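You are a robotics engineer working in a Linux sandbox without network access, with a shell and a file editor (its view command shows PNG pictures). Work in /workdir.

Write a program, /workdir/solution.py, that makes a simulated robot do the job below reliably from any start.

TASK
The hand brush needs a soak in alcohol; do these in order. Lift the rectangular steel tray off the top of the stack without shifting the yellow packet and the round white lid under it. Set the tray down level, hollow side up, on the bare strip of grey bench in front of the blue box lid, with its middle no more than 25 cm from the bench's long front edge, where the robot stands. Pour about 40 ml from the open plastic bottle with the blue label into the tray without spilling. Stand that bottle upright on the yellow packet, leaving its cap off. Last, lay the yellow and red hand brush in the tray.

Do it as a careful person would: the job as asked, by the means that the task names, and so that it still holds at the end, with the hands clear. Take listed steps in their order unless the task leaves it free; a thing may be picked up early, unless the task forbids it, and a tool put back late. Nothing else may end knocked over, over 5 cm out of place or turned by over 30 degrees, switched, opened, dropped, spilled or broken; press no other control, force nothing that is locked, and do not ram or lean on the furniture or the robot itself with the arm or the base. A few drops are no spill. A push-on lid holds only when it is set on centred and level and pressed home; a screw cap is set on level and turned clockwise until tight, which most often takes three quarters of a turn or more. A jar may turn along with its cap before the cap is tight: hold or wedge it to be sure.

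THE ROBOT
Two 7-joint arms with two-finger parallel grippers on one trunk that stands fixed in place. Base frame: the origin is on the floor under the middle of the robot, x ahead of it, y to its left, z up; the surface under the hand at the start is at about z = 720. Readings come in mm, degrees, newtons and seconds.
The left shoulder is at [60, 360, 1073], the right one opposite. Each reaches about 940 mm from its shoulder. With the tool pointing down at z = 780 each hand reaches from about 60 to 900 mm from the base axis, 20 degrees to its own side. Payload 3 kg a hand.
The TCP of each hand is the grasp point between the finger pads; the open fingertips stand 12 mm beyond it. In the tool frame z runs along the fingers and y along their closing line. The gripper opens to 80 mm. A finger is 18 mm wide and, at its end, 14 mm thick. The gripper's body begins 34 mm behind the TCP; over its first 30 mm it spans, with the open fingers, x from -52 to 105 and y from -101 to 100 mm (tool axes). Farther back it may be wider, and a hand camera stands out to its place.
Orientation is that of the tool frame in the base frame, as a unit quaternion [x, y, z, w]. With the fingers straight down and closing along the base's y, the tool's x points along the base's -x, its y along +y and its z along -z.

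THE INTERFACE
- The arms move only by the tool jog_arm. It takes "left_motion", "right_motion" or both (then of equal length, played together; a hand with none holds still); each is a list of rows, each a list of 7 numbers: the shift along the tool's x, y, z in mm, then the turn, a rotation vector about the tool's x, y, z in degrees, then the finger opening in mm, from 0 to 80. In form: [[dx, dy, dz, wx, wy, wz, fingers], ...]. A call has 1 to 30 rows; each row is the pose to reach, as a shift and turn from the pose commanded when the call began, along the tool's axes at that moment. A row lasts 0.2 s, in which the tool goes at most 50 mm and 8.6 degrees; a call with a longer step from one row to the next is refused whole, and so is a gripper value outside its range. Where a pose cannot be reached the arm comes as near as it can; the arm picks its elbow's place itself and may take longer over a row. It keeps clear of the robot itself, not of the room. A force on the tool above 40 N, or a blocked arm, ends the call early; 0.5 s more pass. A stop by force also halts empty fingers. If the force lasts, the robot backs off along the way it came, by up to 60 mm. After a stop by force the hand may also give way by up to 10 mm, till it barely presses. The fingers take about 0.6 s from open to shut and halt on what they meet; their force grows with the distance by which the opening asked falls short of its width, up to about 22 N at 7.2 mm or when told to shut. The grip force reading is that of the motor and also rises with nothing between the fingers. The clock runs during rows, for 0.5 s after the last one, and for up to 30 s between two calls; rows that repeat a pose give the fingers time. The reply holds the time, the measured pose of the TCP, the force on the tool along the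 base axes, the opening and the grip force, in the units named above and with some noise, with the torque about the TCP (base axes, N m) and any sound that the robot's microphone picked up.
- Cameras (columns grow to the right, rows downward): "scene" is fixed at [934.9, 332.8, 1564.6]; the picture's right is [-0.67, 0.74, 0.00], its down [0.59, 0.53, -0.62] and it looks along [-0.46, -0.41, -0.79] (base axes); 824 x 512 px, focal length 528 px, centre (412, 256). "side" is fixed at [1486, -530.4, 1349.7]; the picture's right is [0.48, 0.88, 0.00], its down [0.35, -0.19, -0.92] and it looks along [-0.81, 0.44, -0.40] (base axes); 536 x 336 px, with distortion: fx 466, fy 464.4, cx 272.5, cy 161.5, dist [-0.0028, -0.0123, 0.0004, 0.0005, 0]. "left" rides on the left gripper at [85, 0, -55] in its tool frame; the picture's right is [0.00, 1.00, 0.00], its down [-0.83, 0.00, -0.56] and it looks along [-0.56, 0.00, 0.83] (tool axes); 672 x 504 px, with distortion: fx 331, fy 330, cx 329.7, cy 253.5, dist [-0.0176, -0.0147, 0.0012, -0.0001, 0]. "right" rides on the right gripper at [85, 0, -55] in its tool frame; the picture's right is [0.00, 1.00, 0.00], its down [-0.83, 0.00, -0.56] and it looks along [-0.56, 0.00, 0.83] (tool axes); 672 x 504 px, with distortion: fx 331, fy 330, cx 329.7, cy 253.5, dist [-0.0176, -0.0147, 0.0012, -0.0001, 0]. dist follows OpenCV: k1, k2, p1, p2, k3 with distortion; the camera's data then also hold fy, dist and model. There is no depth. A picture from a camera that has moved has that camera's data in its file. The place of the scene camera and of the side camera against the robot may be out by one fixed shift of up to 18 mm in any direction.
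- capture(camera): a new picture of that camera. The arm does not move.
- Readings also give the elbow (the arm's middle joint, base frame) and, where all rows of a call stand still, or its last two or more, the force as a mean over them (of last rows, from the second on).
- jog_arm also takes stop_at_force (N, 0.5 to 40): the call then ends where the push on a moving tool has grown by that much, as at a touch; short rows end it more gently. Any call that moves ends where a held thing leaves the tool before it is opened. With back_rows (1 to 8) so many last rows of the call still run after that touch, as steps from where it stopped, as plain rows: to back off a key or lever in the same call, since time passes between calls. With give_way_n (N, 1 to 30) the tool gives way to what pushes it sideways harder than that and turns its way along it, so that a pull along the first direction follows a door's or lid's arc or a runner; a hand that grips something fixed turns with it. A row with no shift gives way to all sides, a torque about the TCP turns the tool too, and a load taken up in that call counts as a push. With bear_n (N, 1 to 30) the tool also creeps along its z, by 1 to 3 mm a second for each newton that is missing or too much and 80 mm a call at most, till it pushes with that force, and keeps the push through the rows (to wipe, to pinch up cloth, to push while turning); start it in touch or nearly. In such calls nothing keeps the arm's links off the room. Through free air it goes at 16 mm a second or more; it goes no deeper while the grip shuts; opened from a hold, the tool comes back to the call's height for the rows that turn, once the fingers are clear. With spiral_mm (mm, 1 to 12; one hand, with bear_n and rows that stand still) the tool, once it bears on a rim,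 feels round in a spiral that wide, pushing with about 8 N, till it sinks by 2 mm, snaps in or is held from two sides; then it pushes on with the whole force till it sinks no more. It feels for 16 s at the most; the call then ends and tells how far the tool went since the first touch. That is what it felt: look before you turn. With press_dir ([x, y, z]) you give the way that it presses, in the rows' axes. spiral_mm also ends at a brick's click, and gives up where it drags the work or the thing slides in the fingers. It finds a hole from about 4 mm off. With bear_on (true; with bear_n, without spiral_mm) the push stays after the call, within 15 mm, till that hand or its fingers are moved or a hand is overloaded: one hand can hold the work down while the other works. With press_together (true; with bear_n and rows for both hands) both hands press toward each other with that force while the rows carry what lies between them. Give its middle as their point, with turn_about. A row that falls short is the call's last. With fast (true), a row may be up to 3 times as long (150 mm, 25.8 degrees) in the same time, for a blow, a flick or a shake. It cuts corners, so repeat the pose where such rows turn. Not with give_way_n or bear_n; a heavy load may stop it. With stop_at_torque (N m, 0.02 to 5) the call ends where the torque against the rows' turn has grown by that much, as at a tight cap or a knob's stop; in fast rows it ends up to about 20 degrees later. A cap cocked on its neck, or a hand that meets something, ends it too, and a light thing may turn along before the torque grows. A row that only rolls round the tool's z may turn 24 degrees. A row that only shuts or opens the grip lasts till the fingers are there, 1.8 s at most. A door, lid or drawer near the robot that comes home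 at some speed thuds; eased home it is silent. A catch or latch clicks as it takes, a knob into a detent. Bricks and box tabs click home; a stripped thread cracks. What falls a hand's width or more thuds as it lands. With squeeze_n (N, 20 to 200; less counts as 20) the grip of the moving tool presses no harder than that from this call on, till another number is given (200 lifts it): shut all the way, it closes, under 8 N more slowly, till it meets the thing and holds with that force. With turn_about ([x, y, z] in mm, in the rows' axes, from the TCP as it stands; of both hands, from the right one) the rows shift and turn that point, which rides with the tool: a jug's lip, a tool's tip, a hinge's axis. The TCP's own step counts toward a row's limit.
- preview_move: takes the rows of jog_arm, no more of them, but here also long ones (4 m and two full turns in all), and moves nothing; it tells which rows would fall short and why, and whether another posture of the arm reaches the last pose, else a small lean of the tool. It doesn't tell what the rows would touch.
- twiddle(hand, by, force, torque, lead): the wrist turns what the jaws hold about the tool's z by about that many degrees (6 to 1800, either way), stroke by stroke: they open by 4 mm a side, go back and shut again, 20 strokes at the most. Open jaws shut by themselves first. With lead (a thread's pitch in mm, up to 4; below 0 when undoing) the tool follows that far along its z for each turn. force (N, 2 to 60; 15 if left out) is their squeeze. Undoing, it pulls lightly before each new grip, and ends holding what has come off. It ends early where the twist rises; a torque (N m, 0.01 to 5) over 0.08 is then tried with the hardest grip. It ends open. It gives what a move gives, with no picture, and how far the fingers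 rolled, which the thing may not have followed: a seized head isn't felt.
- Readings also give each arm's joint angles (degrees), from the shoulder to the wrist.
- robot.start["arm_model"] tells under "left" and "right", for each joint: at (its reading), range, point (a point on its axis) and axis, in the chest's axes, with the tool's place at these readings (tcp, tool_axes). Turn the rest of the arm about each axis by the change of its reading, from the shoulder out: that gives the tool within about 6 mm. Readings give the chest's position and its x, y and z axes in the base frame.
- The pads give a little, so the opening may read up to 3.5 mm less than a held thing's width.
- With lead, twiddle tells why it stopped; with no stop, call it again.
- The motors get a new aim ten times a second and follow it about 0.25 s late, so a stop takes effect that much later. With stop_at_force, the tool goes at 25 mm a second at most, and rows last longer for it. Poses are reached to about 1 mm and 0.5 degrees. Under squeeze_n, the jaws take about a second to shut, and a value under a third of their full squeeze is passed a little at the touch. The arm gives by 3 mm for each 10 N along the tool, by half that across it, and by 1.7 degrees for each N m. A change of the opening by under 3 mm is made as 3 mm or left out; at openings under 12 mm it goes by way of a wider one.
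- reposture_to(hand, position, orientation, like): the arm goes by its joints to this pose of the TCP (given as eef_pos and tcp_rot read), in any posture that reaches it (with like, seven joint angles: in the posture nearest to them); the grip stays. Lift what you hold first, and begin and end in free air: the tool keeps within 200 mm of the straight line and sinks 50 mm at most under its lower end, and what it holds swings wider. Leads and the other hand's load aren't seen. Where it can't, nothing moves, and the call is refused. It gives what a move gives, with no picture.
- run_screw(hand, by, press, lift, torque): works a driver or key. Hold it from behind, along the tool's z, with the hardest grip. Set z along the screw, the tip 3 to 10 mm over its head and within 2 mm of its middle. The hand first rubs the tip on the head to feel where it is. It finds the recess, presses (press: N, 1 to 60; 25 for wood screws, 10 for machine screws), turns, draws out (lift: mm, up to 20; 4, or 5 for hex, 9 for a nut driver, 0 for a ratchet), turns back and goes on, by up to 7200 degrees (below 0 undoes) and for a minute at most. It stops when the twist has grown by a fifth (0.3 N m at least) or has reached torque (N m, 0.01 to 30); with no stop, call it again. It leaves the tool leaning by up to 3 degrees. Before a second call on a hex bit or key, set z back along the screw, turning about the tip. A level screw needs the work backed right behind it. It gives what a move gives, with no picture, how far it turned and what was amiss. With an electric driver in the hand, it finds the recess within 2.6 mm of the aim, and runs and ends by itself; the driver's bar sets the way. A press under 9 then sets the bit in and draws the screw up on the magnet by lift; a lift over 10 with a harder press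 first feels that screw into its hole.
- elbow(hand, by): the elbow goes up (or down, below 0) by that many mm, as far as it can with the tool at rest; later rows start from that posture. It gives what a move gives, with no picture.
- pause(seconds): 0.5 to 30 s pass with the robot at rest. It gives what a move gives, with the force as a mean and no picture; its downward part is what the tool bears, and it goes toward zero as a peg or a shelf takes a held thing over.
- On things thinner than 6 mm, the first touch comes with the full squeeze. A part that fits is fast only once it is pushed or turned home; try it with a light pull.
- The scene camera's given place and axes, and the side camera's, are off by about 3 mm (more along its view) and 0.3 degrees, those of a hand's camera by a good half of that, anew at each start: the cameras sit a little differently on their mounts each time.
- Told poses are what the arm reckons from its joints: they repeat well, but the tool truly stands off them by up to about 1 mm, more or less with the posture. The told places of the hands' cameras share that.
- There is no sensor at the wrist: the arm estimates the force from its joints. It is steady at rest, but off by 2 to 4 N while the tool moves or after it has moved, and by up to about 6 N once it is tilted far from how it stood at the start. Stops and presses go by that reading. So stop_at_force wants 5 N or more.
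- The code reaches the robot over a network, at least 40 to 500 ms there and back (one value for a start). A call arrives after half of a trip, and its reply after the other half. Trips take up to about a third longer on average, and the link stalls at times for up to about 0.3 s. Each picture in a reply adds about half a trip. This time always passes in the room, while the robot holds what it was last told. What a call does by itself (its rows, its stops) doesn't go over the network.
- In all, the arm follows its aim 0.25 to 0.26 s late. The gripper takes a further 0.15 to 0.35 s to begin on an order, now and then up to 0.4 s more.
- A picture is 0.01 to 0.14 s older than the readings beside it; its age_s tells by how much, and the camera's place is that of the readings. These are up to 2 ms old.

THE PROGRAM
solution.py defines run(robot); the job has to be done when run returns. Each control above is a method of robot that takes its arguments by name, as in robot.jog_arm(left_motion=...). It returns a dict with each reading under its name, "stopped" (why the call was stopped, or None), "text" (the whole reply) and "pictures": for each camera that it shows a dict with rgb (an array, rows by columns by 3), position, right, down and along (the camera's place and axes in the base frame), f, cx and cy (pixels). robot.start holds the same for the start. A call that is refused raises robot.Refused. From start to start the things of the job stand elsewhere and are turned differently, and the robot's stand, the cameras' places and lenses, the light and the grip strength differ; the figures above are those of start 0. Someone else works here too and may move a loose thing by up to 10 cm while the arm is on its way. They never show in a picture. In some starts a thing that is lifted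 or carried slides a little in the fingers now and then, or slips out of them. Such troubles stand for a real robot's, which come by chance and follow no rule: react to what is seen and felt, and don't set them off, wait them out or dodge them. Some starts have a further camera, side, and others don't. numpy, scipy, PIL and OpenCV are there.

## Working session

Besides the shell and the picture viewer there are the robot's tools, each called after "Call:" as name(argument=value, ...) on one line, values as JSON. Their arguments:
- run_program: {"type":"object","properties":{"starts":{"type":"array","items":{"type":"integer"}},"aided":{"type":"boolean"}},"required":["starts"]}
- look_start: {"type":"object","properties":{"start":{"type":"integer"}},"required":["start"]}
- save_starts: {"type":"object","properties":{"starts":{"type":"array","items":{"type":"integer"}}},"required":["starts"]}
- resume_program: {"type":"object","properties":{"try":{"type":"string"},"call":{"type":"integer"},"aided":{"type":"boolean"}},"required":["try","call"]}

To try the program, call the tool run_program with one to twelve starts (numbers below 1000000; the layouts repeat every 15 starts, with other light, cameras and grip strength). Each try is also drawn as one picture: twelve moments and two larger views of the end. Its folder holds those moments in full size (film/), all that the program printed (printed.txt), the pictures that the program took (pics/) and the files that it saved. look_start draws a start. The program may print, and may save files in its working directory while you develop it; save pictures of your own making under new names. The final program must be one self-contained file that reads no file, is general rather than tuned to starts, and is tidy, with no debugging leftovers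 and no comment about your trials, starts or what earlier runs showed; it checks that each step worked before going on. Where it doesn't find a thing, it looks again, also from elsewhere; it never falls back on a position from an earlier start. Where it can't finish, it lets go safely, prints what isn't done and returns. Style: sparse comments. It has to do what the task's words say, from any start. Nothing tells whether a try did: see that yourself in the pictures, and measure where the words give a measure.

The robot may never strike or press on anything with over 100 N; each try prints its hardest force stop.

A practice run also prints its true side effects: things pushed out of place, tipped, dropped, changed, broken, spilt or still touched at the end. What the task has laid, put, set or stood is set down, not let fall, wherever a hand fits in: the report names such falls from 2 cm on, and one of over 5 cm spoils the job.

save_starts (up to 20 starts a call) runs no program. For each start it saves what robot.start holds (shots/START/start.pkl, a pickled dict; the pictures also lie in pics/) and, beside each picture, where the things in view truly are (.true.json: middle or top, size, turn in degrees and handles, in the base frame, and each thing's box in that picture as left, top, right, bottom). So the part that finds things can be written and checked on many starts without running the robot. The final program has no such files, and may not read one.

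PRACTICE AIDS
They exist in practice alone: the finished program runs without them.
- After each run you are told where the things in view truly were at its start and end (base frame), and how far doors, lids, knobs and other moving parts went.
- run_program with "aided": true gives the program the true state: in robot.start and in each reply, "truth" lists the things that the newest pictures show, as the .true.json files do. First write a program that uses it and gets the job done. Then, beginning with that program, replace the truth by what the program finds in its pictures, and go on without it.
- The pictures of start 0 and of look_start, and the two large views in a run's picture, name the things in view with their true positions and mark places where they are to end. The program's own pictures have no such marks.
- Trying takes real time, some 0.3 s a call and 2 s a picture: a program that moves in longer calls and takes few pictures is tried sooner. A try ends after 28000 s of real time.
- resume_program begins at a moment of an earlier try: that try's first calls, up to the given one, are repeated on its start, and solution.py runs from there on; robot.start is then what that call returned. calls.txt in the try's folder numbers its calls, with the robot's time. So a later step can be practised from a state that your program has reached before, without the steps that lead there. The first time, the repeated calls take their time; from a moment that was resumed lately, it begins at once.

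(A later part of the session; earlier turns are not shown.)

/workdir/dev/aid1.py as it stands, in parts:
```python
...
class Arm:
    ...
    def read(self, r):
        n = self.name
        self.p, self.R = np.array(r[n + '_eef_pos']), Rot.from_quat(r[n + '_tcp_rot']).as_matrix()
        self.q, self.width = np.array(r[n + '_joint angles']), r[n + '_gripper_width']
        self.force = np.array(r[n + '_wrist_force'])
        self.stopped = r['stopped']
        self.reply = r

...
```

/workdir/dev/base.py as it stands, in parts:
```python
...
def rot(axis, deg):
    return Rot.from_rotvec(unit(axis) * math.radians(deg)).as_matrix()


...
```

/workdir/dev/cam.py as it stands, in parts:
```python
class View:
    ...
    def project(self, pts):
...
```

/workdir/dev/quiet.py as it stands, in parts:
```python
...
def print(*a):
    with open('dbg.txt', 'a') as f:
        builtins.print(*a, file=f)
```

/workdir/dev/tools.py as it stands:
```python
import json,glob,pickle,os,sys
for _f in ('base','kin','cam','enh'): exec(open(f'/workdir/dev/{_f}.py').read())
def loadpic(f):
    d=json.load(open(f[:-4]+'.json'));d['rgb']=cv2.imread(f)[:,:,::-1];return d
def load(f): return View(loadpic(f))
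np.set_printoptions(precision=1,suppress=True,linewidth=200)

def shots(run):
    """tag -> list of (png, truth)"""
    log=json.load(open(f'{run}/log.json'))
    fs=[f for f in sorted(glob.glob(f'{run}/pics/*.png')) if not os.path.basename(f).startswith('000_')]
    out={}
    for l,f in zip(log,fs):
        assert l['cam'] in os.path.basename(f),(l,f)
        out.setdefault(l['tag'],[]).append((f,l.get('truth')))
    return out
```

Call:
run_program(starts=[0,3,4,5,6,7,8,9,10,11,12,13], aided=true)

```text
start 0: the program ran to its end; ended at 150 s after 117 calls; force stops 0; side effects: none; picture: runs/007_start0/film.png
truly, at the start (base frame, mm): steel dish for used swabs middle [380.0, 0.0, 771.0], turned -90.0 degrees; bench front top [378.0, 170.0, 720.0], turned -90.0 degrees; alcohol refill bottle middle [275.0, -195.0, 795.0], turned 88.0 degrees; yellow taped packet middle [380.0, 0.0, 747.0], turned -90.0 degrees; yellow hand brush middle [820.0, 62.0, 732.0], turned -73.0 degrees; blue screw cap middle [500.0, -250.0, 728.0], turned -90.0 degrees; black right sandal middle [716.0, 259.0, 760.0], turned 136.0 degrees; cream brush cup middle [610.0, -570.0, 768.0], turned -90.0 degrees; white wipe middle [775.0, -91.0, 750.0], its own corners [[769.0, -13.0, 747.0], [708.0, -155.0, 721.0], [822.0, -179.0, 720.0], [794.0, -19.0, 744.0]], 58% lying open; pale blue toothbrush middle [715.0, 91.0, 727.0], turned 95.0 degrees
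truly, at the end (base frame, mm): steel dish for used swabs middle [414.0, 239.0, 729.0], turned -90.0 degrees; bench front top [378.0, 170.0, 720.0], turned -90.0 degrees; alcohol refill bottle middle [380.0, 1.0, 837.0], turned 89.0 degrees; yellow taped packet middle [380.0, 0.0, 747.0], turned -90.0 degrees; yellow hand brush middle [416.0, 260.0, 738.0], turned -91.0 degrees; blue screw cap middle [500.0, -250.0, 728.0], turned -90.0 degrees; cream brush cup middle [610.0, -570.0, 768.0], turned -90.0 degrees; black right sandal middle [716.0, 259.0, 760.0], turned 136.0 degrees; white pail lid middle [380.0, 0.0, 726.0], turned -90.0 degrees
truly, parts that move: steel pump dish slides from 0 (shut) to 6 (open) mm: -0 at the start, -0 to -0 on the way, -0 at the end

start 3: the program ran to its end; ended at 161 s after 117 calls; force stops 0; side effects: none; picture: runs/007_start3/film.png
truly, at the start (base frame, mm): steel dish for used swabs middle [380.0, 0.0, 771.0], turned -90.0 degrees; bench front top [378.0, 170.0, 720.0], turned -90.0 degrees; alcohol refill bottle middle [483.0, -346.0, 795.0], turned -1.0 degrees; yellow taped packet middle [380.0, 0.0, 747.0], turned -90.0 degrees; yellow hand brush middle [820.0, 62.0, 732.0], turned -73.0 degrees; blue screw cap middle [500.0, -250.0, 728.0], turned -90.0 degrees; black right sandal middle [716.0, 260.0, 760.0], turned 136.0 degrees; pale blue toothbrush middle [715.0, 91.0, 727.0], turned 95.0 degrees; cream brush cup middle [610.0, -570.0, 768.0], turned -90.0 degrees; white pail lid middle [380.0, 0.0, 726.0], turned -90.0 degrees; white wipe middle [775.0, -91.0, 750.0], its own corners [[770.0, -13.0, 747.0], [708.0, -155.0, 721.0], [822.0, -179.0, 720.0], [794.0, -19.0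, 744.0]], 58% lying open; yellow tape roll middle [780.0, -48.0, 735.0], turned -50.0 degrees
truly, at the end (base frame, mm): steel dish for used swabs middle [413.0, 240.0, 729.0], turned -90.0 degrees; bench front top [378.0, 170.0, 720.0], turned -90.0 degrees; alcohol refill bottle middle [380.0, 1.0, 837.0], turned 31.0 degrees; yellow taped packet middle [380.0, 0.0, 747.0], turned -90.0 degrees; yellow hand brush middle [415.0, 263.0, 738.0], turned -91.0 degrees; blue screw cap middle [500.0, -250.0, 728.0], turned -90.0 degrees; cream brush cup middle [610.0, -570.0, 768.0], turned -90.0 degrees; black right sandal middle [716.0, 260.0, 760.0], turned 136.0 degrees; white pail lid middle [380.0, 0.0, 726.0], turned -90.0 degrees
truly, parts that move: steel pump dish slides from 0 (shut) to 6 (open) mm: -0 at the start, -0 to -0 on the way, -0 at the end

start 4: the program ran to its end; ended at 169 s after 117 calls; force stops 0; side effects: none; picture: runs/007_start4/film.png
truly, at the start (base frame, mm): steel dish for used swabs middle [380.0, 50.0, 771.0], turned -90.0 degrees; bench front top [378.0, 220.0, 720.0], turned -90.0 degrees; alcohol refill bottle middle [420.0, -232.0, 795.0], turned 78.0 degrees; yellow taped packet middle [380.0, 50.0, 747.0], turned -90.0 degrees; yellow hand brush middle [820.0, 112.0, 732.0], turned -73.0 degrees; white wipe middle [775.0, -41.0, 750.0], its own corners [[770.0, 37.0, 747.0], [708.0, -105.0, 721.0], [822.0, -129.0, 720.0], [794.0, 31.0, 744.0]], 58% lying open; blue screw cap middle [500.0, -200.0, 728.0], turned -90.0 degrees; yellow tape roll middle [780.0, 2.0, 735.0], turned -50.0 degrees; black right sandal middle [716.0, 309.0, 760.0], turned 136.0 degrees; pale blue toothbrush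 middle [715.0, 141.0, 727.0], turned 95.0 degrees; steel pump dish middle [930.0, 292.0, 815.0], slid to -0.0 (shut 0.0, open 6.0); steel pump collar middle [930.0, 292.0, 768.0], turned -81.0 degrees; cream brush cup middle [610.0, -520.0, 768.0], turned -90.0 degrees
truly, at the end (base frame, mm): steel dish for used swabs middle [413.0, 289.0, 729.0], turned -90.0 degrees; bench front top [378.0, 220.0, 720.0], turned -90.0 degrees; alcohol refill bottle middle [379.0, 51.0, 837.0], turned 101.0 degrees; yellow taped packet middle [380.0, 50.0, 747.0], turned -90.0 degrees; yellow hand brush middle [415.0, 310.0, 738.0], turned -91.0 degrees; blue screw cap middle [500.0, -200.0, 728.0], turned -90.0 degrees; cream brush cup middle [610.0, -520.0, 768.0], turned -90.0 degrees; black right sandal middle [716.0, 309.0, 760.0], turned 136.0 degrees
truly, parts that move: steel pump dish slides from 0 (shut) to 6 (open) mm: -0 at the start, -0 to -0 on the way, -0 at the end

start 5: the program ran to its end; ended at 159 s after 117 calls; force stops 0; side effects: none; picture: runs/007_start5/film.png
truly, at the start (base frame, mm): steel dish for used swabs middle [380.0, 0.0, 771.0], turned -90.0 degrees; bench front top [378.0, 170.0, 720.0], turned -90.0 degrees; alcohol refill bottle middle [402.0, -351.0, 795.0], turned 105.0 degrees; yellow taped packet middle [380.0, 0.0, 747.0], turned -90.0 degrees; yellow hand brush middle [820.0, 62.0, 732.0], turned -73.0 degrees; blue screw cap middle [500.0, -250.0, 728.0], turned -90.0 degrees; black right sandal middle [716.0, 260.0, 760.0], turned 136.0 degrees; pale blue toothbrush middle [715.0, 91.0, 727.0], turned 95.0 degrees; white wipe middle [775.0, -91.0, 750.0], its own corners [[770.0, -13.0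, 747.0], [708.0, -155.0, 721.0], [822.0, -179.0, 720.0], [794.0, -19.0, 744.0]], 58% lying open; cream brush cup middle [610.0, -570.0, 768.0], turned -90.0 degrees; white pail lid middle [380.0, 0.0, 726.0], turned -90.0 degrees; yellow tape roll middle [780.0, -48.0, 735.0], turned -50.0 degrees; steel pump dish middle [930.0, 242.0, 815.0], slid to -0.0 (shut 0.0, open 6.0); steel pump collar middle [930.0, 242.0, 768.0], turned -81.0 degrees; sponge middle [750.0, -610.0, 736.0]
truly, at the end (base frame, mm): steel dish for used swabs middle [413.0, 240.0, 729.0], turned -90.0 degrees; bench front top [378.0, 170.0, 720.0], turned -90.0 degrees; alcohol refill bottle middle [379.0, 0.0, 837.0], turned 125.0 degrees; yellow taped packet middle [380.0, 0.0, 747.0], turned -90.0 degrees; yellow hand brush middle [414.0, 261.0, 738.0], turned -91.0 degrees; blue screw cap middle [500.0, -250.0, 728.0], turned -90.0 degrees; cream brush cup middle [610.0, -570.0, 768.0], turned -90.0 degrees; black right sandal middle [716.0, 260.0, 760.0], turned 136.0 degrees; white pail lid middle [380.0, 0.0, 726.0], turned -90.0 degrees
truly, parts that move: steel pump dish slides from 0 (shut) to 6 (open) mm: -0 at the start, -0 to -0 on the way, -0 at the end

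start 6: the program ran to its end; ended at 153 s after 117 calls; force stops 0; side effects: none; picture: runs/007_start6/film.png
truly, at the start (base frame, mm): steel dish for used swabs middle [380.0, 0.0, 771.0], turned -90.0 degrees; bench front top [378.0, 170.0, 720.0], turned -90.0 degrees; alcohol refill bottle middle [362.0, -130.0, 795.0], turned 14.0 degrees; yellow taped packet middle [380.0, 0.0, 747.0], turned -90.0 degrees; yellow hand brush middle [820.0, 62.0, 732.0], turned -73.0 degrees; blue screw cap middle [500.0, -250.0, 728.0], turned -90.0 degrees; black right sandal middle [716.0, 259.0, 760.0], turned 136.0 degrees; white pail lid middle [380.0, 0.0, 726.0], turned -90.0 degrees; white wipe middle [775.0, -91.0, 750.0], its own corners [[769.0, -13.0, 747.0], [708.0, -155.0, 721.0], [822.0, -179.0, 720.0], [794.0, -19.0, 744.0]], 58% lying open; pale blue toothbrush middle [715.0, 91.0, 727.0], turned 95.0 degrees
truly, at the end (base frame, mm): steel dish for used swabs middle [414.0, 240.0, 729.0], turned -90.0 degrees; bench front top [378.0, 170.0, 720.0], turned -90.0 degrees; alcohol refill bottle middle [380.0, 1.0, 837.0], turned 29.0 degrees; yellow taped packet middle [380.0, 0.0, 747.0], turned -90.0 degrees; yellow hand brush middle [416.0, 261.0, 738.0], turned -91.0 degrees; blue screw cap middle [500.0, -250.0, 728.0], turned -90.0 degrees; cream brush cup middle [610.0, -570.0, 768.0], turned -90.0 degrees; black right sandal middle [716.0, 259.0, 760.0], turned 136.0 degrees; white pail lid middle [380.0, 0.0, 726.0], turned -90.0 degrees
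truly, parts that move: steel pump dish slides from 0 (shut) to 6 (open) mm: -0 at the start, -0 to -0 on the way, -0 at the end

start 7: the program ran to its end; ended at 159 s after 117 calls; force stops 0; side effects: none; picture: runs/007_start7/film.png
truly, at the start (base frame, mm): steel dish for used swabs middle [380.0, 0.0, 771.0], turned -90.0 degrees; bench front top [378.0, 170.0, 720.0], turned -90.0 degrees; alcohol refill bottle middle [504.0, -39.0, 795.0], turned -101.0 degrees; yellow taped packet middle [380.0, 0.0, 747.0], turned -90.0 degrees; yellow hand brush middle [820.0, 62.0, 732.0], turned -73.0 degrees; blue screw cap middle [500.0, -250.0, 728.0], turned -90.0 degrees; black right sandal middle [716.0, 259.0, 760.0], turned 136.0 degrees; white wipe middle [775.0, -91.0, 750.0], its own corners [[769.0, -13.0, 747.0], [708.0, -155.0, 721.0], [822.0, -179.0, 720.0], [794.0, -19.0, 744.0]], 58% lying open; pale blue toothbrush middle [715.0, 91.0, 727.0], turned 95.0 degrees; white pail lid middle [380.0, 0.0, 726.0], turned -90.0 degrees; yellow tape roll middle [780.0, -48.0, 735.0], turned -50.0 degrees; cream brush cup middle [610.0, -570.0, 768.0], turned -90.0 degrees
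truly, at the end (base frame, mm): steel dish for used swabs middle [413.0, 239.0, 729.0], turned -90.0 degrees; bench front top [378.0, 170.0, 720.0], turned -90.0 degrees; alcohol refill bottle middle [381.0, 1.0, 837.0], turned -66.0 degrees; yellow taped packet middle [380.0, 0.0, 747.0], turned -90.0 degrees; yellow hand brush middle [414.0, 261.0, 738.0], turned -91.0 degrees; blue screw cap middle [500.0, -250.0, 728.0], turned -90.0 degrees; cream brush cup middle [610.0, -570.0, 768.0], turned -90.0 degrees; black right sandal middle [716.0, 259.0, 760.0], turned 136.0 degrees; white pail lid middle [380.0, 0.0, 726.0], turned -90.0 degrees
truly, parts that move: steel pump dish slides from 0 (shut) to 6 (open) mm: -0 at the start, -0 to -0 on the way, -0 at the end

start 8: the program ran to its end; ended at 188 s after 117 calls; force stops 0; side effects: none; picture: runs/007_start8/film.png
truly, at the start (base frame, mm): steel dish for used swabs middle [430.0, 50.0, 771.0], turned -90.0 degrees; bench front top [428.0, 220.0, 720.0], turned -90.0 degrees; alcohol refill bottle middle [383.0, -257.0, 795.0], turned 8.0 degrees; yellow taped packet middle [430.0, 50.0, 747.0], turned -90.0 degrees; yellow hand brush middle [870.0, 112.0, 732.0], turned -73.0 degrees; white pail lid middle [430.0, 50.0, 726.0], turned -90.0 degrees; blue screw cap middle [550.0, -200.0, 728.0], turned -90.0 degrees; black right sandal middle [766.0, 309.0, 760.0], turned 136.0 degrees; pale blue toothbrush middle [765.0, 141.0, 727.0], turned 95.0 degrees
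truly, at the end (base frame, mm): steel dish for used swabs middle [463.0, 290.0, 729.0], turned -90.0 degrees; bench front top [428.0, 220.0, 720.0], turned -90.0 degrees; alcohol refill bottle middle [430.0, 50.0, 837.0], turned 26.0 degrees; yellow taped packet middle [430.0, 50.0, 747.0], turned -90.0 degrees; yellow hand brush middle [463.0, 311.0, 738.0], turned -90.0 degrees; blue screw cap middle [550.0, -200.0, 728.0], turned -90.0 degrees; cream brush cup middle [660.0, -520.0, 768.0], turned -90.0 degrees; black right sandal middle [766.0, 309.0, 760.0], turned 136.0 degrees
truly, parts that move: steel pump dish slides from 0 (shut) to 6 (open) mm: -0 at the start, -0 to -0 on the way, -0 at the end

start 9: the program ran to its end; ended at 160 s after 117 calls; force stops 0; side effects: none; picture: runs/007_start9/film.png
truly, at the start (base frame, mm): steel dish for used swabs middle [430.0, 50.0, 771.0], turned -90.0 degrees; bench front top [428.0, 220.0, 720.0], turned -90.0 degrees; alcohol refill bottle middle [387.0, -306.0, 795.0], turned 5.0 degrees; yellow taped packet middle [430.0, 50.0, 747.0], turned -90.0 degrees; yellow hand brush middle [870.0, 112.0, 732.0], turned -73.0 degrees; blue screw cap middle [550.0, -200.0, 728.0], turned -90.0 degrees; black right sandal middle [766.0, 309.0, 760.0], turned 136.0 degrees; pale blue toothbrush middle [765.0, 141.0, 727.0], turned 95.0 degrees; white pail lid middle [430.0, 50.0, 726.0], turned -90.0 degrees
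truly, at the end (base frame, mm): steel dish for used swabs middle [466.0, 285.0, 729.0], turned -90.0 degrees; bench front top [428.0, 220.0, 720.0], turned -90.0 degrees; alcohol refill bottle middle [430.0, 47.0, 837.0], turned 23.0 degrees; yellow taped packet middle [430.0, 50.0, 747.0], turned -90.0 degrees; yellow hand brush middle [469.0, 306.0, 738.0], turned -90.0 degrees; blue screw cap middle [550.0, -200.0, 728.0], turned -90.0 degrees; cream brush cup middle [660.0, -520.0, 768.0], turned -90.0 degrees; black right sandal middle [766.0, 309.0, 760.0], turned 136.0 degrees
truly, parts that move: steel pump dish slides from 0 (shut) to 6 (open) mm: -0 at the start, -0 to -0 on the way, -0 at the end

start 10: the program ran to its end; ended at 165 s after 117 calls; force stops 0; side effects: none; picture: runs/007_start10/film.png
truly, at the start (base frame, mm): steel dish for used swabs middle [380.0, 0.0, 771.0], turned -90.0 degrees; bench front top [378.0, 170.0, 720.0], turned -90.0 degrees; alcohol refill bottle middle [469.0, -382.0, 795.0], turned -85.0 degrees; yellow taped packet middle [380.0, 0.0, 747.0], turned -90.0 degrees; yellow hand brush middle [820.0, 62.0, 732.0], turned -73.0 degrees; black right sandal middle [716.0, 260.0, 760.0], turned 136.0 degrees; blue screw cap middle [500.0, -250.0, 728.0], turned -90.0 degrees; pale blue toothbrush middle [715.0, 91.0, 727.0], turned 95.0 degrees; white pail lid middle [380.0, 0.0, 726.0], turned -90.0 degrees; steel pump dish middle [930.0, 242.0, 815.0], slid to -0.0 (shut 0.0, open 6.0); steel pump collar middle [930.0, 242.0, 768.0], turned -81.0 degrees; cotton swab middle [868.0, 389.0, 747.0], turned -74.0 degrees; cotton swab middle [867.0, 384.0, 741.0], turned -66.0 degrees
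truly, at the end (base frame, mm): steel dish for used swabs middle [413.0, 240.0, 729.0], turned -90.0 degrees; bench front top [378.0, 170.0, 720.0], turned -90.0 degrees; alcohol refill bottle middle [379.0, 0.0, 837.0], turned -55.0 degrees; yellow taped packet middle [380.0, 0.0, 747.0], turned -90.0 degrees; yellow hand brush middle [415.0, 262.0, 738.0], turned -90.0 degrees; blue screw cap middle [500.0, -250.0, 728.0], turned -90.0 degrees; cream brush cup middle [610.0, -570.0, 768.0], turned -90.0 degrees; black right sandal middle [716.0, 260.0, 760.0], turned 136.0 degrees; white pail lid middle [380.0, 0.0, 726.0], turned -90.0 degrees
truly, parts that move: steel pump dish slides from 0 (shut) to 6 (open) mm: -0 at the start, -0 to -0 on the way, -0 at the end

start 11: the program ran to its end; ended at 163 s after 117 calls; force stops 0; side effects: none; picture: runs/007_start11/film.png
truly, at the start (base frame, mm): steel dish for used swabs middle [380.0, 0.0, 771.0], turned -90.0 degrees; bench front top [378.0, 170.0, 720.0], turned -90.0 degrees; alcohol refill bottle middle [287.0, -350.0, 795.0], turned 156.0 degrees; yellow taped packet middle [380.0, 0.0, 747.0], turned -90.0 degrees; yellow hand brush middle [820.0, 62.0, 732.0], turned -73.0 degrees; blue screw cap middle [500.0, -250.0, 728.0], turned -90.0 degrees; black right sandal middle [716.0, 259.0, 760.0], turned 136.0 degrees; white pail lid middle [380.0, 0.0, 726.0], turned -90.0 degrees; pale blue toothbrush middle [715.0, 91.0, 727.0], turned 95.0 degrees; white wipe middle [775.0, -91.0, 750.0], its own corners [[769.0, -13.0, 747.0], [708.0, -155.0, 721.0], [822.0, -179.0, 720.0], [794.0, -19.0, 744.0]], 58% lying open
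truly, at the end (base frame, mm): steel dish for used swabs middle [413.0, 240.0, 729.0], turned -90.0 degrees; bench front top [378.0, 170.0, 720.0], turned -90.0 degrees; alcohol refill bottle middle [381.0, 0.0, 837.0], turned 161.0 degrees; yellow taped packet middle [380.0, 0.0, 747.0], turned -90.0 degrees; yellow hand brush middle [414.0, 262.0, 738.0], turned -91.0 degrees; blue screw cap middle [500.0, -250.0, 728.0], turned -90.0 degrees; cream brush cup middle [610.0, -570.0, 768.0], turned -90.0 degrees; black right sandal middle [716.0, 259.0, 760.0], turned 136.0 degrees; white pail lid middle [380.0, 0.0, 726.0], turned -90.0 degrees
truly, parts that move: steel pump dish slides from 0 (shut) to 6 (open) mm: -0 at the start, -0 to -0 on the way, -0 at the end

start 12: the program ran to its end; ended at 195 s after 117 calls; force stops 0; side effects: none; picture: runs/007_start12/film.png
truly, at the start (base frame, mm): steel dish for used swabs middle [380.0, -50.0, 771.0], turned -90.0 degrees; bench front top [378.0, 120.0, 720.0], turned -90.0 degrees; alcohol refill bottle middle [348.0, -279.0, 795.0], turned 98.0 degrees; yellow taped packet middle [380.0, -50.0, 747.0], turned -90.0 degrees; yellow hand brush middle [820.0, 12.0, 732.0], turned -73.0 degrees; blue screw cap middle [500.0, -300.0, 728.0], turned -90.0 degrees; black right sandal middle [716.0, 209.0, 760.0], turned 136.0 degrees; pale blue toothbrush middle [715.0, 41.0, 727.0], turned 95.0 degrees; white wipe middle [775.0, -141.0, 750.0], its own corners [[769.0, -63.0, 747.0], [708.0, -205.0, 721.0], [821.0, -229.0, 720.0], [794.0, -69.0, 744.0]], 58% lying open; steel pump dish middle [930.0, 192.0, 815.0], slid to -0.0 (shut 0.0, open 6.0); white pail lid middle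 [380.0, -50.0, 726.0], turned -90.0 degrees; steel pump collar middle [930.0, 192.0, 768.0], turned -81.0 degrees; yellow tape roll middle [780.0, -98.0, 735.0], turned -50.0 degrees; cream brush cup middle [610.0, -620.0, 768.0], turned -90.0 degrees; white bowl middle [918.0, 80.0, 750.0], turned -90.0 degrees; glass pump bottle middle [930.0, 192.0, 760.0], turned -81.0 degrees
truly, at the end (base frame, mm): steel dish for used swabs middle [413.0, 189.0, 729.0], turned -90.0 degrees; bench front top [378.0, 120.0, 720.0], turned -90.0 degrees; alcohol refill bottle middle [379.0, -50.0, 837.0], turned 110.0 degrees; yellow taped packet middle [380.0, -50.0, 747.0], turned -90.0 degrees; yellow hand brush middle [414.0, 211.0, 738.0], turned -90.0 degrees; blue screw cap middle [500.0, -300.0, 728.0], turned -90.0 degrees; white pail lid middle [380.0, -50.0, 726.0], turned -90.0 degrees; cream brush cup middle [610.0, -620.0, 768.0], turned -90.0 degrees; black right sandal middle [716.0, 209.0, 760.0], turned 136.0 degrees
truly, parts that move: steel pump dish slides from 0 (shut) to 6 (open) mm: -0 at the start, -0 to -0 on the way, -0 at the end

start 13: the program ran to its end; ended at 215 s after 117 calls; force stops 0; side effects: none; picture: runs/007_start13/film.png
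truly, at the start (base frame, mm): steel dish for used swabs middle [380.0, 0.0, 771.0], turned -90.0 degrees; bench front top [378.0, 170.0, 720.0], turned -90.0 degrees; alcohol refill bottle middle [346.0, -385.0, 795.0], turned -36.0 degrees; yellow taped packet middle [380.0, 0.0, 747.0], turned -90.0 degrees; yellow hand brush middle [820.0, 62.0, 732.0], turned -73.0 degrees; blue screw cap middle [500.0, -250.0, 728.0], turned -90.0 degrees; black right sandal middle [716.0, 259.0, 760.0], turned 136.0 degrees; pale blue toothbrush middle [715.0, 91.0, 727.0], turned 95.0 degrees; white wipe middle [775.0, -91.0, 750.0], its own corners [[769.0, -13.0, 747.0], [708.0, -155.0, 721.0], [822.0, -179.0, 720.0], [794.0, -19.0, 744.0]], 58% lying open; steel pump dish middle [930.0, 242.0, 815.0], slid to -0.0 (shut 0.0, open 6.0); steel pump collar middle [930.0, 242.0, 768.0], turned -81.0 degrees; cream brush cup middle [610.0, -570.0, 768.0], turned -90.0 degrees; yellow tape roll middle [780.0, -48.0, 735.0], turned -50.0 degrees
truly, at the end (base frame, mm): steel dish for used swabs middle [413.0, 239.0, 729.0], turned -90.0 degrees; bench front top [378.0, 170.0, 720.0], turned -90.0 degrees; alcohol refill bottle middle [378.0, 9.0, 837.0], turned -19.0 degrees; yellow taped packet middle [380.0, 0.0, 747.0], turned -90.0 degrees; yellow hand brush middle [416.0, 261.0, 738.0], turned -91.0 degrees; blue screw cap middle [500.0, -250.0, 728.0], turned -90.0 degrees; cream brush cup middle [610.0, -570.0, 768.0], turned -90.0 degrees; black right sandal middle [716.0, 259.0, 760.0], turned 136.0 degrees; white pail lid middle [380.0, 0.0, 726.0], turned -90.0 degrees
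truly, parts that move: steel pump dish slides from 0 (shut) to 6 (open) mm: -0 at the start, -0 to -0 on the way, -0 at the end
```

```bash
cd /workdir; for s in 9 13; do echo == $s; grep -E "moved|END|NOT OK" runs/007_start$s/dbg.txt | cut -c1-130 | sed 's/steel dish for used swabs/tray/; s/alcohol refill //; s/ q=.*w=/ w=/'; done; grep -h END runs/007_*/dbg.txt | tr '\n' ' '; grep -h "NOT OK" runs/007_*/dbg.txt | grep -v "changed by as much" | cut -c1-220
```

```text
== 9
   moved tray [429.0, 50.0, 789.0] -90.0 5
24 left [420. 290. 803.] d=[0.1 0.3 0.3] a=0.1 w=0.0 NOT OK stopped in r
   moved tray [466.0, 285.0, 729.0] -90.0 0
33 left [420. 290. 734.] d=[-0.1  0.4 16.5] a=0.0 w=0.0 NOT OK stopped in r
   moved bottle [387.0, -305.0, 811.0] 5.0 0
   moved bottle [480.0, 269.0, 857.0] 41.0 3
   moved bottle [516.0, 221.0, 796.0] 39.0 70
END 86.2416605396818
   moved bottle [478.0, 270.0, 857.0] 41.0 2
120 right [431.  46. 841.] d=[-0.4  0.5 14. ] a=0.5 w=53.0 NOT OK stopped i
   moved bottle [430.0, 47.0, 837.0] 23.0 0
   moved yellow hand brush [871.0, 112.0, 752.0] -73.0 1
   moved yellow hand brush [466.0, 306.0, 824.0] -90.0 1
153 left [466. 322. 738.] d=[ 1.3 -0.1 10.7] a=0.1 w=28.1 NOT OK stopped
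   moved yellow hand brush [469.0, 306.0, 738.0] -90.0 1
== 13
   moved tray [379.0, -1.0, 787.0] -90.0 4
   moved tray [412.0, 240.0, 739.0] -90.0 5
38 left [370. 240. 734.] d=[-0.4 -1.   8. ] a=0.9 w=2.3 NOT OK st
   moved tray [413.0, 239.0, 729.0] -90.0 0
   moved bottle [346.0, -385.0, 810.0] -36.0 0
   moved bottle [424.0, 224.0, 861.0] -7.0 0
   moved bottle [462.0, 177.0, 796.0] 18.0 64
END 85.94983526005912
   moved bottle [422.0, 226.0, 860.0] -1.0 6
158 right [381.  -3. 842.] d=[ 0.1  0.2 15.1] a=0.2 w=52.2 NOT OK stoppe
   moved bottle [378.0, 9.0, 837.0] -19.0 0
   moved yellow hand brush [822.0, 62.0, 752.0] -74.0 1
   moved yellow hand brush [416.0, 260.0, 825.0] -90.0 1
204 left [413. 276. 738.] d=[ 0.4  0.2 10.9] a=0.1 w=27.7 NOT OK stopped
   moved yellow hand brush [416.0, 261.0, 738.0] -91.0 1
END 86.0879204827175 END 85.69316031819295 END 85.74703667089788 END 85.61442324788497 END 85.94983526005912 END 86.0291834691621 END 85.78283536548888 END 86.0573980096002 END 86.21206374284532 END 86.2858404412732 END 85.83840422928938 END 86.2416605396818 67 right [426. 171. 873.] d=[-2.3  0.4 -3.2] a=0.5 q=[ 20.  44.  23. 103.  70.  66.  39.] F=[-1.3 -2.1 -0.6] w=52.2 NOT OK None
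147 left [413. 277. 836.] d=[-2.5 -3.7 -1.4] a=0.5 q=[ -7.   4.  11. 170. -28. -11. -58.] F=[-1.9  0.1  2. ] w=28.6 NOT OK None
24 left [420. 290. 803.] d=[0.1 0.3 0.3] a=0.1 q=[  3.  10.  -2. 162. -45.  -0. -44.] F=[ 0.7 -0.3  0.2] w=0.0 NOT OK stopped in row 13 (left hand): the held thing left the tool; the commanded pose is now the measured on
```

```bash
cd /workdir; python3 - <<'EOF'
exec(open('/workdir/dev/tools.py').read())
rows=[]
for s in (9,13,5):
    S=shots(f'/workdir/runs/007_start{s}');out=[]
    for t in ('B5','B7','P68','P78','P82','P'):
        f,T=S[t][-1];im=cv2.imread(f)
        im=enh(im,(190,134,480,504),1,2.5);cv2.putText(im,f'{s} {t}',(5,20),0,0.7,(0,0,255),2);out.append(im)
    rows.append(np.hstack(out))
cv2.imwrite('/workdir/v/m.png',np.vstack(rows))
EOF
```

```text
(no output)
```

View /workdir/v/m.png

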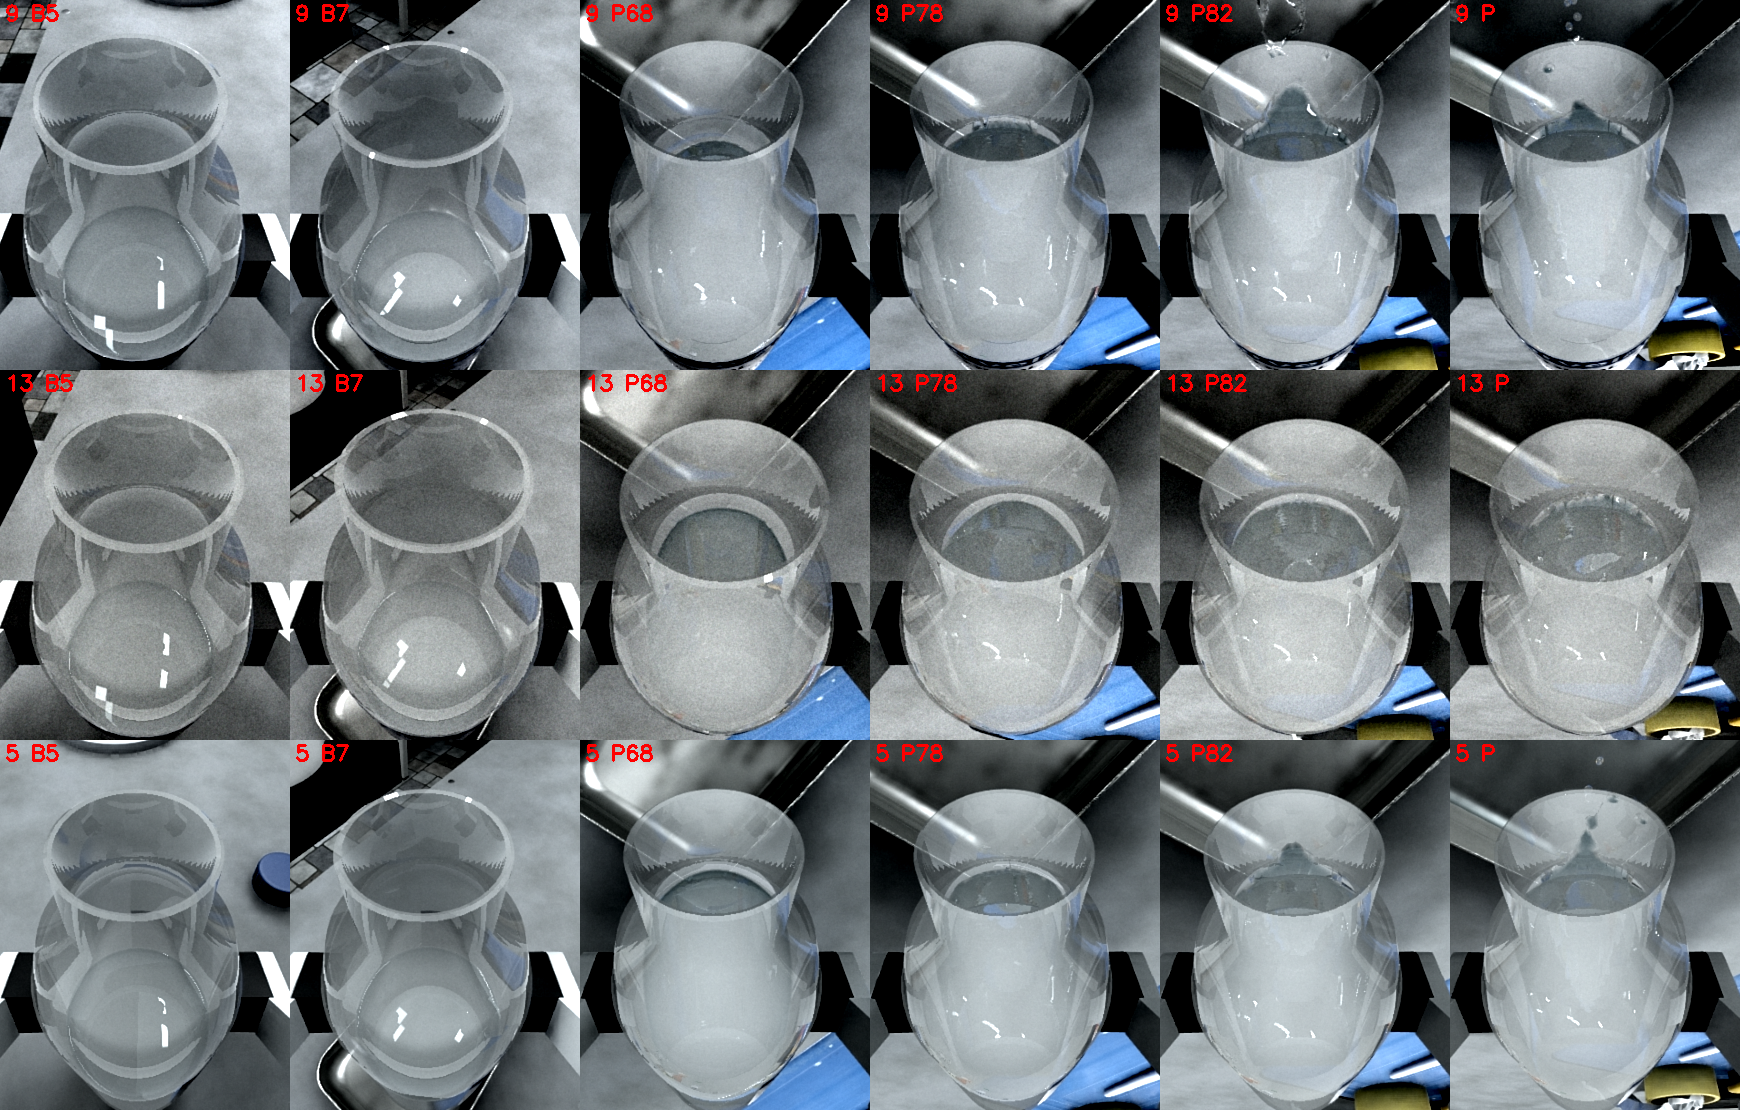

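```bash
cd /workdir; cat > dev/fit.py <<'EOF'


def sample(image, uv):
    flat_uv = np.ascontiguousarray(uv, np.float32).reshape(-1, 2)
    n = len(flat_uv)
    grid = np.zeros((-(-n // 1024) * 1024, 2), np.float32)
    grid[:n] = flat_uv
    out = cv2.remap(image, grid.reshape(-1, 1024, 2), None, cv2.INTER_LINEAR)
    return out.reshape(len(grid), *image.shape[2:])[:n].reshape(*uv.shape[:-1], *image.shape[2:])


def gradients(view):
    if not hasattr(view, '_g'):
        g = cv2.GaussianBlur(np.log(view.rgb.mean(2, dtype=np.float32) + 25), (0, 0), 0.8)
        d = np.dstack([cv2.Sobel(g, cv2.CV_32F, 1, 0), cv2.Sobel(g, cv2.CV_32F, 0, 1)])
        view._g = d / np.percentile(np.linalg.norm(d, axis=2), 35)
    return view._g


def edge_strength(view, uv, normal, soft=4.0):
    """0..1: how clear an edge with this normal runs through these pixels."""
    g = sample(gradients(view), uv)
    across = np.abs((g * normal).sum(-1))
    along = np.abs(g[..., 0] * normal[..., 1] - g[..., 1] * normal[..., 0])
    return np.maximum(across - 1.5 * along, 0) / (across + soft)


def image_normals(view, pts, tangents):
    uv = view.project(pts)
    t = view.project(pts + 0.1 * tangents) - uv
    t /= np.linalg.norm(t, axis=-1, keepdims=True) + 1e-9
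    return uv, np.stack([-t[..., 1], t[..., 0]], -1)


def snap(views, outline, x, spread, rounds=4, soft=4.0):
    """Fits the parameters x of outline(x, view) -> (points, tangents) to the edges in the views."""
    rng = np.random.default_rng(0)
    x, spread = np.array(x, float), np.array(spread, float)
    for k in range(rounds):
        sigma = spread * 0.4 ** k
        probes = []
        for v in views:
            pts, tangents = outline(x, v)
            uv, n = image_normals(v, pts, tangents)
            J = np.stack([((v.project(outline(x + d, v, x)[0]) - uv) * n).sum(1) / 0.05 for d in np.diag(sigma * 0.05)], 1)
            probes.append((v, uv, n, J))
        J = np.vstack([p[3] for p in probes])
        reach = float(np.clip(2.5 * np.percentile(np.linalg.norm(J, axis=1), 90), 4, 90))
        offsets = np.arange(-reach, reach, 0.25)
        table = np.vstack([edge_strength(v, uv[:, None] + offsets[:, None] * n[:, None], n[:, None], soft) for v, uv, n, _ in probes])
        rows = np.arange(len(J))
        mean, cov = np.zeros(len(x)), np.eye(len(x))
        for i in range(9):
            blur = max(0.3, 0.12 * np.sqrt(np.median(np.einsum('ij,jk,ik->i', J, cov, J))))
            smooth = cv2.GaussianBlur(table, (0, 1), blur * 4)
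            cand = np.vstack([mean, rng.multivariate_normal(mean, cov, 3000 if i == 0 else 400)])
            at = np.clip(((cand @ J.T + reach) * 4 + 0.5).astype(int), 0, len(offsets) - 1)
            best = cand[np.argsort(-smooth[rows, at].sum(1))[:25]]
            cov = 0.75 * np.cov((best - best[0]).T, bias=True).reshape(cov.shape) + 0.2 * cov
            mean = best[0] if i < 5 else best.mean(0)
        x = x + mean * sigma
    scores = []
    for v in views:
        uv, n = image_normals(v, *outline(x, v))
        scores.append(np.max([edge_strength(v, uv + d * n, n, soft) for d in (-0.7, 0, 0.7)], 0))
    return x, float(np.concatenate(scores).mean())


def circle(radius, z, degrees):
    a = np.radians(degrees)
    c, s = np.cos(a), np.sin(a)
    return np.stack([radius * c, radius * s, z + 0 * a], -1), np.stack([-s, c, 0 * a], -1)


PROFILE = np.array([[0, 24], [3, 27], [98, 27], [110, 25.5], [121, 22], [131, 14], [150, 14]], float)


def bottle_outline(eye, low=8):
    """Mouth and silhouette of an upright bottle at the origin, for an eye on the +x side: (distance, height)."""
    D, Z = eye
    parts = [circle(14, 150, np.arange(0, 360, 15.0))]
    z, r = PROFILE.T
    slope = np.diff(r) / np.diff(z)
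    graze = lambda r, z, s: np.degrees(np.arccos(np.clip((r - s * (z - Z)) / D, -1, 1)))
    for i, s in enumerate(slope):
        a = graze(r[i], z[i], s)
        zs = np.arange(max(z[i], low) + 1.5, z[i + 1], 3.0)
        for sign in (1, -1):
            if 0 < a < 180 and len(zs):
                c, sn = math.cos(math.radians(a)), sign * math.sin(math.radians(a))
                rs = r[i] + s * (zs - z[i])
                parts.append((np.c_[rs * c, rs * sn, zs], np.tile([s * c, s * sn, 1], (len(zs), 1))))
            if i and s < slope[i - 1] and z[i] > low:
                arc = np.arange(graze(r[i], z[i], slope[i - 1]) + 3, a, 6.0)
                if len(arc):
                    parts.append(circle(r[i], z[i], sign * arc))
    return np.vstack([p for p, _ in parts]), np.vstack([t for _, t in parts])


def posed_outline(foot, R, view, frame=None, **how):
    f0, R0 = frame or (foot, R)
    e = R0.T @ (view.pos - f0)
    pts, tangents = bottle_outline((math.hypot(e[0], e[1]), e[2]), **how)
    M = R @ rot([0, 0, 1], math.degrees(math.atan2(e[1], e[0])))
    return foot + pts @ M.T, tangents @ M.T


def standing(x, view, x0=None):
    return posed_outline(x, np.eye(3), view, None if x0 is None else (x0, np.eye(3)))
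EOF
sed -i "s/('base','kin','cam','enh')/('base','kin','cam','enh','fit')/" dev/tools.py
cat >> dev/tools.py <<'EOF'
def draw(v,pts,z=3,gain=3,pad=15):
    uv=v.project(pts);lo=np.maximum(uv.min(0)-pad,0).astype(int);hi=np.minimum(uv.max(0)+pad,[v.w,v.h]).astype(int)
    im=enh(v.rgb[:,:,::-1],(*lo,*hi),z,gain)
    for p in (uv-lo+0.5)*z-0.5: cv2.circle(im,tuple(np.round(p).astype(int).tolist()),1,(0,0,255),-1)
    return im
def hcat(ims):
    H=max(i.shape[0] for i in ims)
    return np.hstack([cv2.copyMakeBorder(i,0,H-i.shape[0],0,0,0) for i in ims])
def vcat(ims):
    W=max(i.shape[1] for i in ims)
    return np.vstack([cv2.copyMakeBorder(i,0,0,0,W-i.shape[1],0) for i in ims])
RUNS=sorted(glob.glob('/workdir/runs/006_*')+glob.glob('/workdir/runs/007_*'),key=lambda r:int(r.split('start')[1]))
EOF
cat > /tmp/t3.py <<'EOF'
exec(open('/workdir/dev/tools.py').read())
import time
ims=[]
for run in RUNS:
    S=shots(run);line=run[-8:]
    for t in ('B0','B1','B2','B3','C1','C3'):
        f,T=S[t][-1];v=load(f);c=np.array(T['bottle']['centre'])-[0,0,75]
        t0=time.time()
        x,sc=snap([v],standing,c+[3,-4,0],[5,5,2])
        line+=f' {t} {x-c} {sc:.2f}'
        if run.endswith('start5') and t in('B1','B3','C1','C3'): ims.append(draw(v,standing(x,v)[0]))
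    print(line,round(time.time()-t0,2))
cv2.imwrite('/workdir/v/m.png',hcat(ims))
EOF
python3 /tmp/t3.py
```

```text
7_start0 B0 [ 0.3 -0.2  1.3] 0.55 B1 [ 1.6 -1.7  1.6] 0.60 B2 [ 1.3 -1.5  1.8] 0.60 B3 [ 1.3 -1.7  1.3] 0.64 C1 [ 1.   0.9 -0.3] 0.59 C3 [ 0.8  0.9 -0.2] 0.55 0.05
6_start1 B0 [-0.1  3.7 -6.2] 0.52 B1 [-0.2  0.1 -2.2] 0.60 B2 [-0.1  1.  -3.3] 0.61 B3 [ 0.4  0.1 -2.4] 0.57 C1 [-0.8  2.7 -2. ] 0.58 C3 [-0.7  2.5 -3.7] 0.59 0.05
7_start3 B0 [-1.5  7.3 -6.1] 0.45 B1 [-2.2  2.1 -1.9] 0.55 B2 [-2.5  4.7 -2.1] 0.52 B3 [-2.5  0.6 -0.5] 0.52 C1 [-6.8  6.6 -2.4] 0.55 C3 [-2.3 -2.2  0. ] 0.54 0.05
7_start4 B0 [ 1.3  6.2 -6.7] 0.47 B1 [ 0.7 -0.3 -0.2] 0.55 B2 [ 0.9  2.  -1.8] 0.53 B3 [ 0.6 -0.  -1. ] 0.53 C1 [0.6 0.4 0.2] 0.54 C3 [-0.4  1.9 -1.1] 0.51 0.05
7_start5 B0 [-0.5  8.4 -8.4] 0.47 B1 [-1.   4.4 -3.7] 0.56 B2 [-0.6  3.1 -1.8] 0.56 B3 [-1.3  7.6 -3.9] 0.54 C1 [-1.8  4.1 -1.8] 0.57 C3 [-0.8  2.1 -2.1] 0.55 0.08
7_start6 B0 [ 0.   5.5 -8.4] 0.44 B1 [ 1.6 -5.4  0.1] 0.51 B2 [ 1.4 -3.  -0.8] 0.50 B3 [ 1.   0.  -2.2] 0.52 C1 [ 0.8 -0.  -0.7] 0.48 C3 [ 0.3 -0.4 -2.7] 0.53 0.05
7_start7 B0 [ 1.   0.1 -0.7] 0.45 B1 [ 0.5 -0.8 -0.7] 0.54 B2 [ 0.4 -1.1  0.5] 0.51 B3 [ 1.  -1.   0.4] 0.45 C1 [ 0.3 -0.5 -0.3] 0.48 C3 [ 0.3 -0.4  0. ] 0.47 0.05
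7_start8 B0 [ 1.2 -4.8  2.4] 0.51 B1 [ 1.6 -4.4  2.4] 0.56 B2 [ 1.6 -3.   1.6] 0.58 B3 [ 1.7 -2.1  1.2] 0.56 C1 [ 2.8 -2.7  1.4] 0.55 C3 [ 4.1 -4.4  2.7] 0.54 0.05
7_start9 B0 [-3.   5.5 -3.9] 0.48 B1 [-2.1  0.8  0. ] 0.58 B2 [-2.1  1.7  0.8] 0.57 B3 [-2.5  3.5 -1.4] 0.55 C1 [-2.   1.8  0.7] 0.50 C3 [-3.1  3.9 -2. ] 0.49 0.05
_start10 B0 [ 1.9  6.1 -5. ] 0.45 B1 [ 2.6  5.5 -3.2] 0.60 B2 [ 2.6  5.8 -3.5] 0.55 B3 [ 2.6  7.3 -4.3] 0.52 C1 [ 0.8  5.2 -2.1] 0.55 C3 [ 0.5  4.  -3. ] 0.54 0.05
_start11 B0 [ 1.3 -0.6 -1. ] 0.45 B1 [-2.   7.6 -4.2] 0.64 B2 [-1.1  6.2 -3.8] 0.62 B3 [ 0.1  4.2 -3. ] 0.57 C1 [-2.6  9.  -5.1] 0.53 C3 [ 0.4  4.1 -2.7] 0.47 0.05
_start12 B0 [-0.6  9.8 -4.9] 0.44 B1 [0.7 3.8 1.7] 0.56 B2 [0.5 3.4 1.9] 0.51 B3 [-0.1  4.6  1.1] 0.46 C1 [-1.2  7.1  1.3] 0.54 C3 [0.6 2.8 2.8] 0.47 0.05
_start13 B0 [-1.9  3.2 -4.5] 0.40 B1 [-1.4  1.8 -1.3] 0.48 B2 [-0.7  0.6 -0.4] 0.47 B3 [-0.9  1.6 -0. ] 0.42 C1 [-1.2  1.  -1. ] 0.49 C3 [-1.6  4.5 -1.2] 0.44 0.05
```

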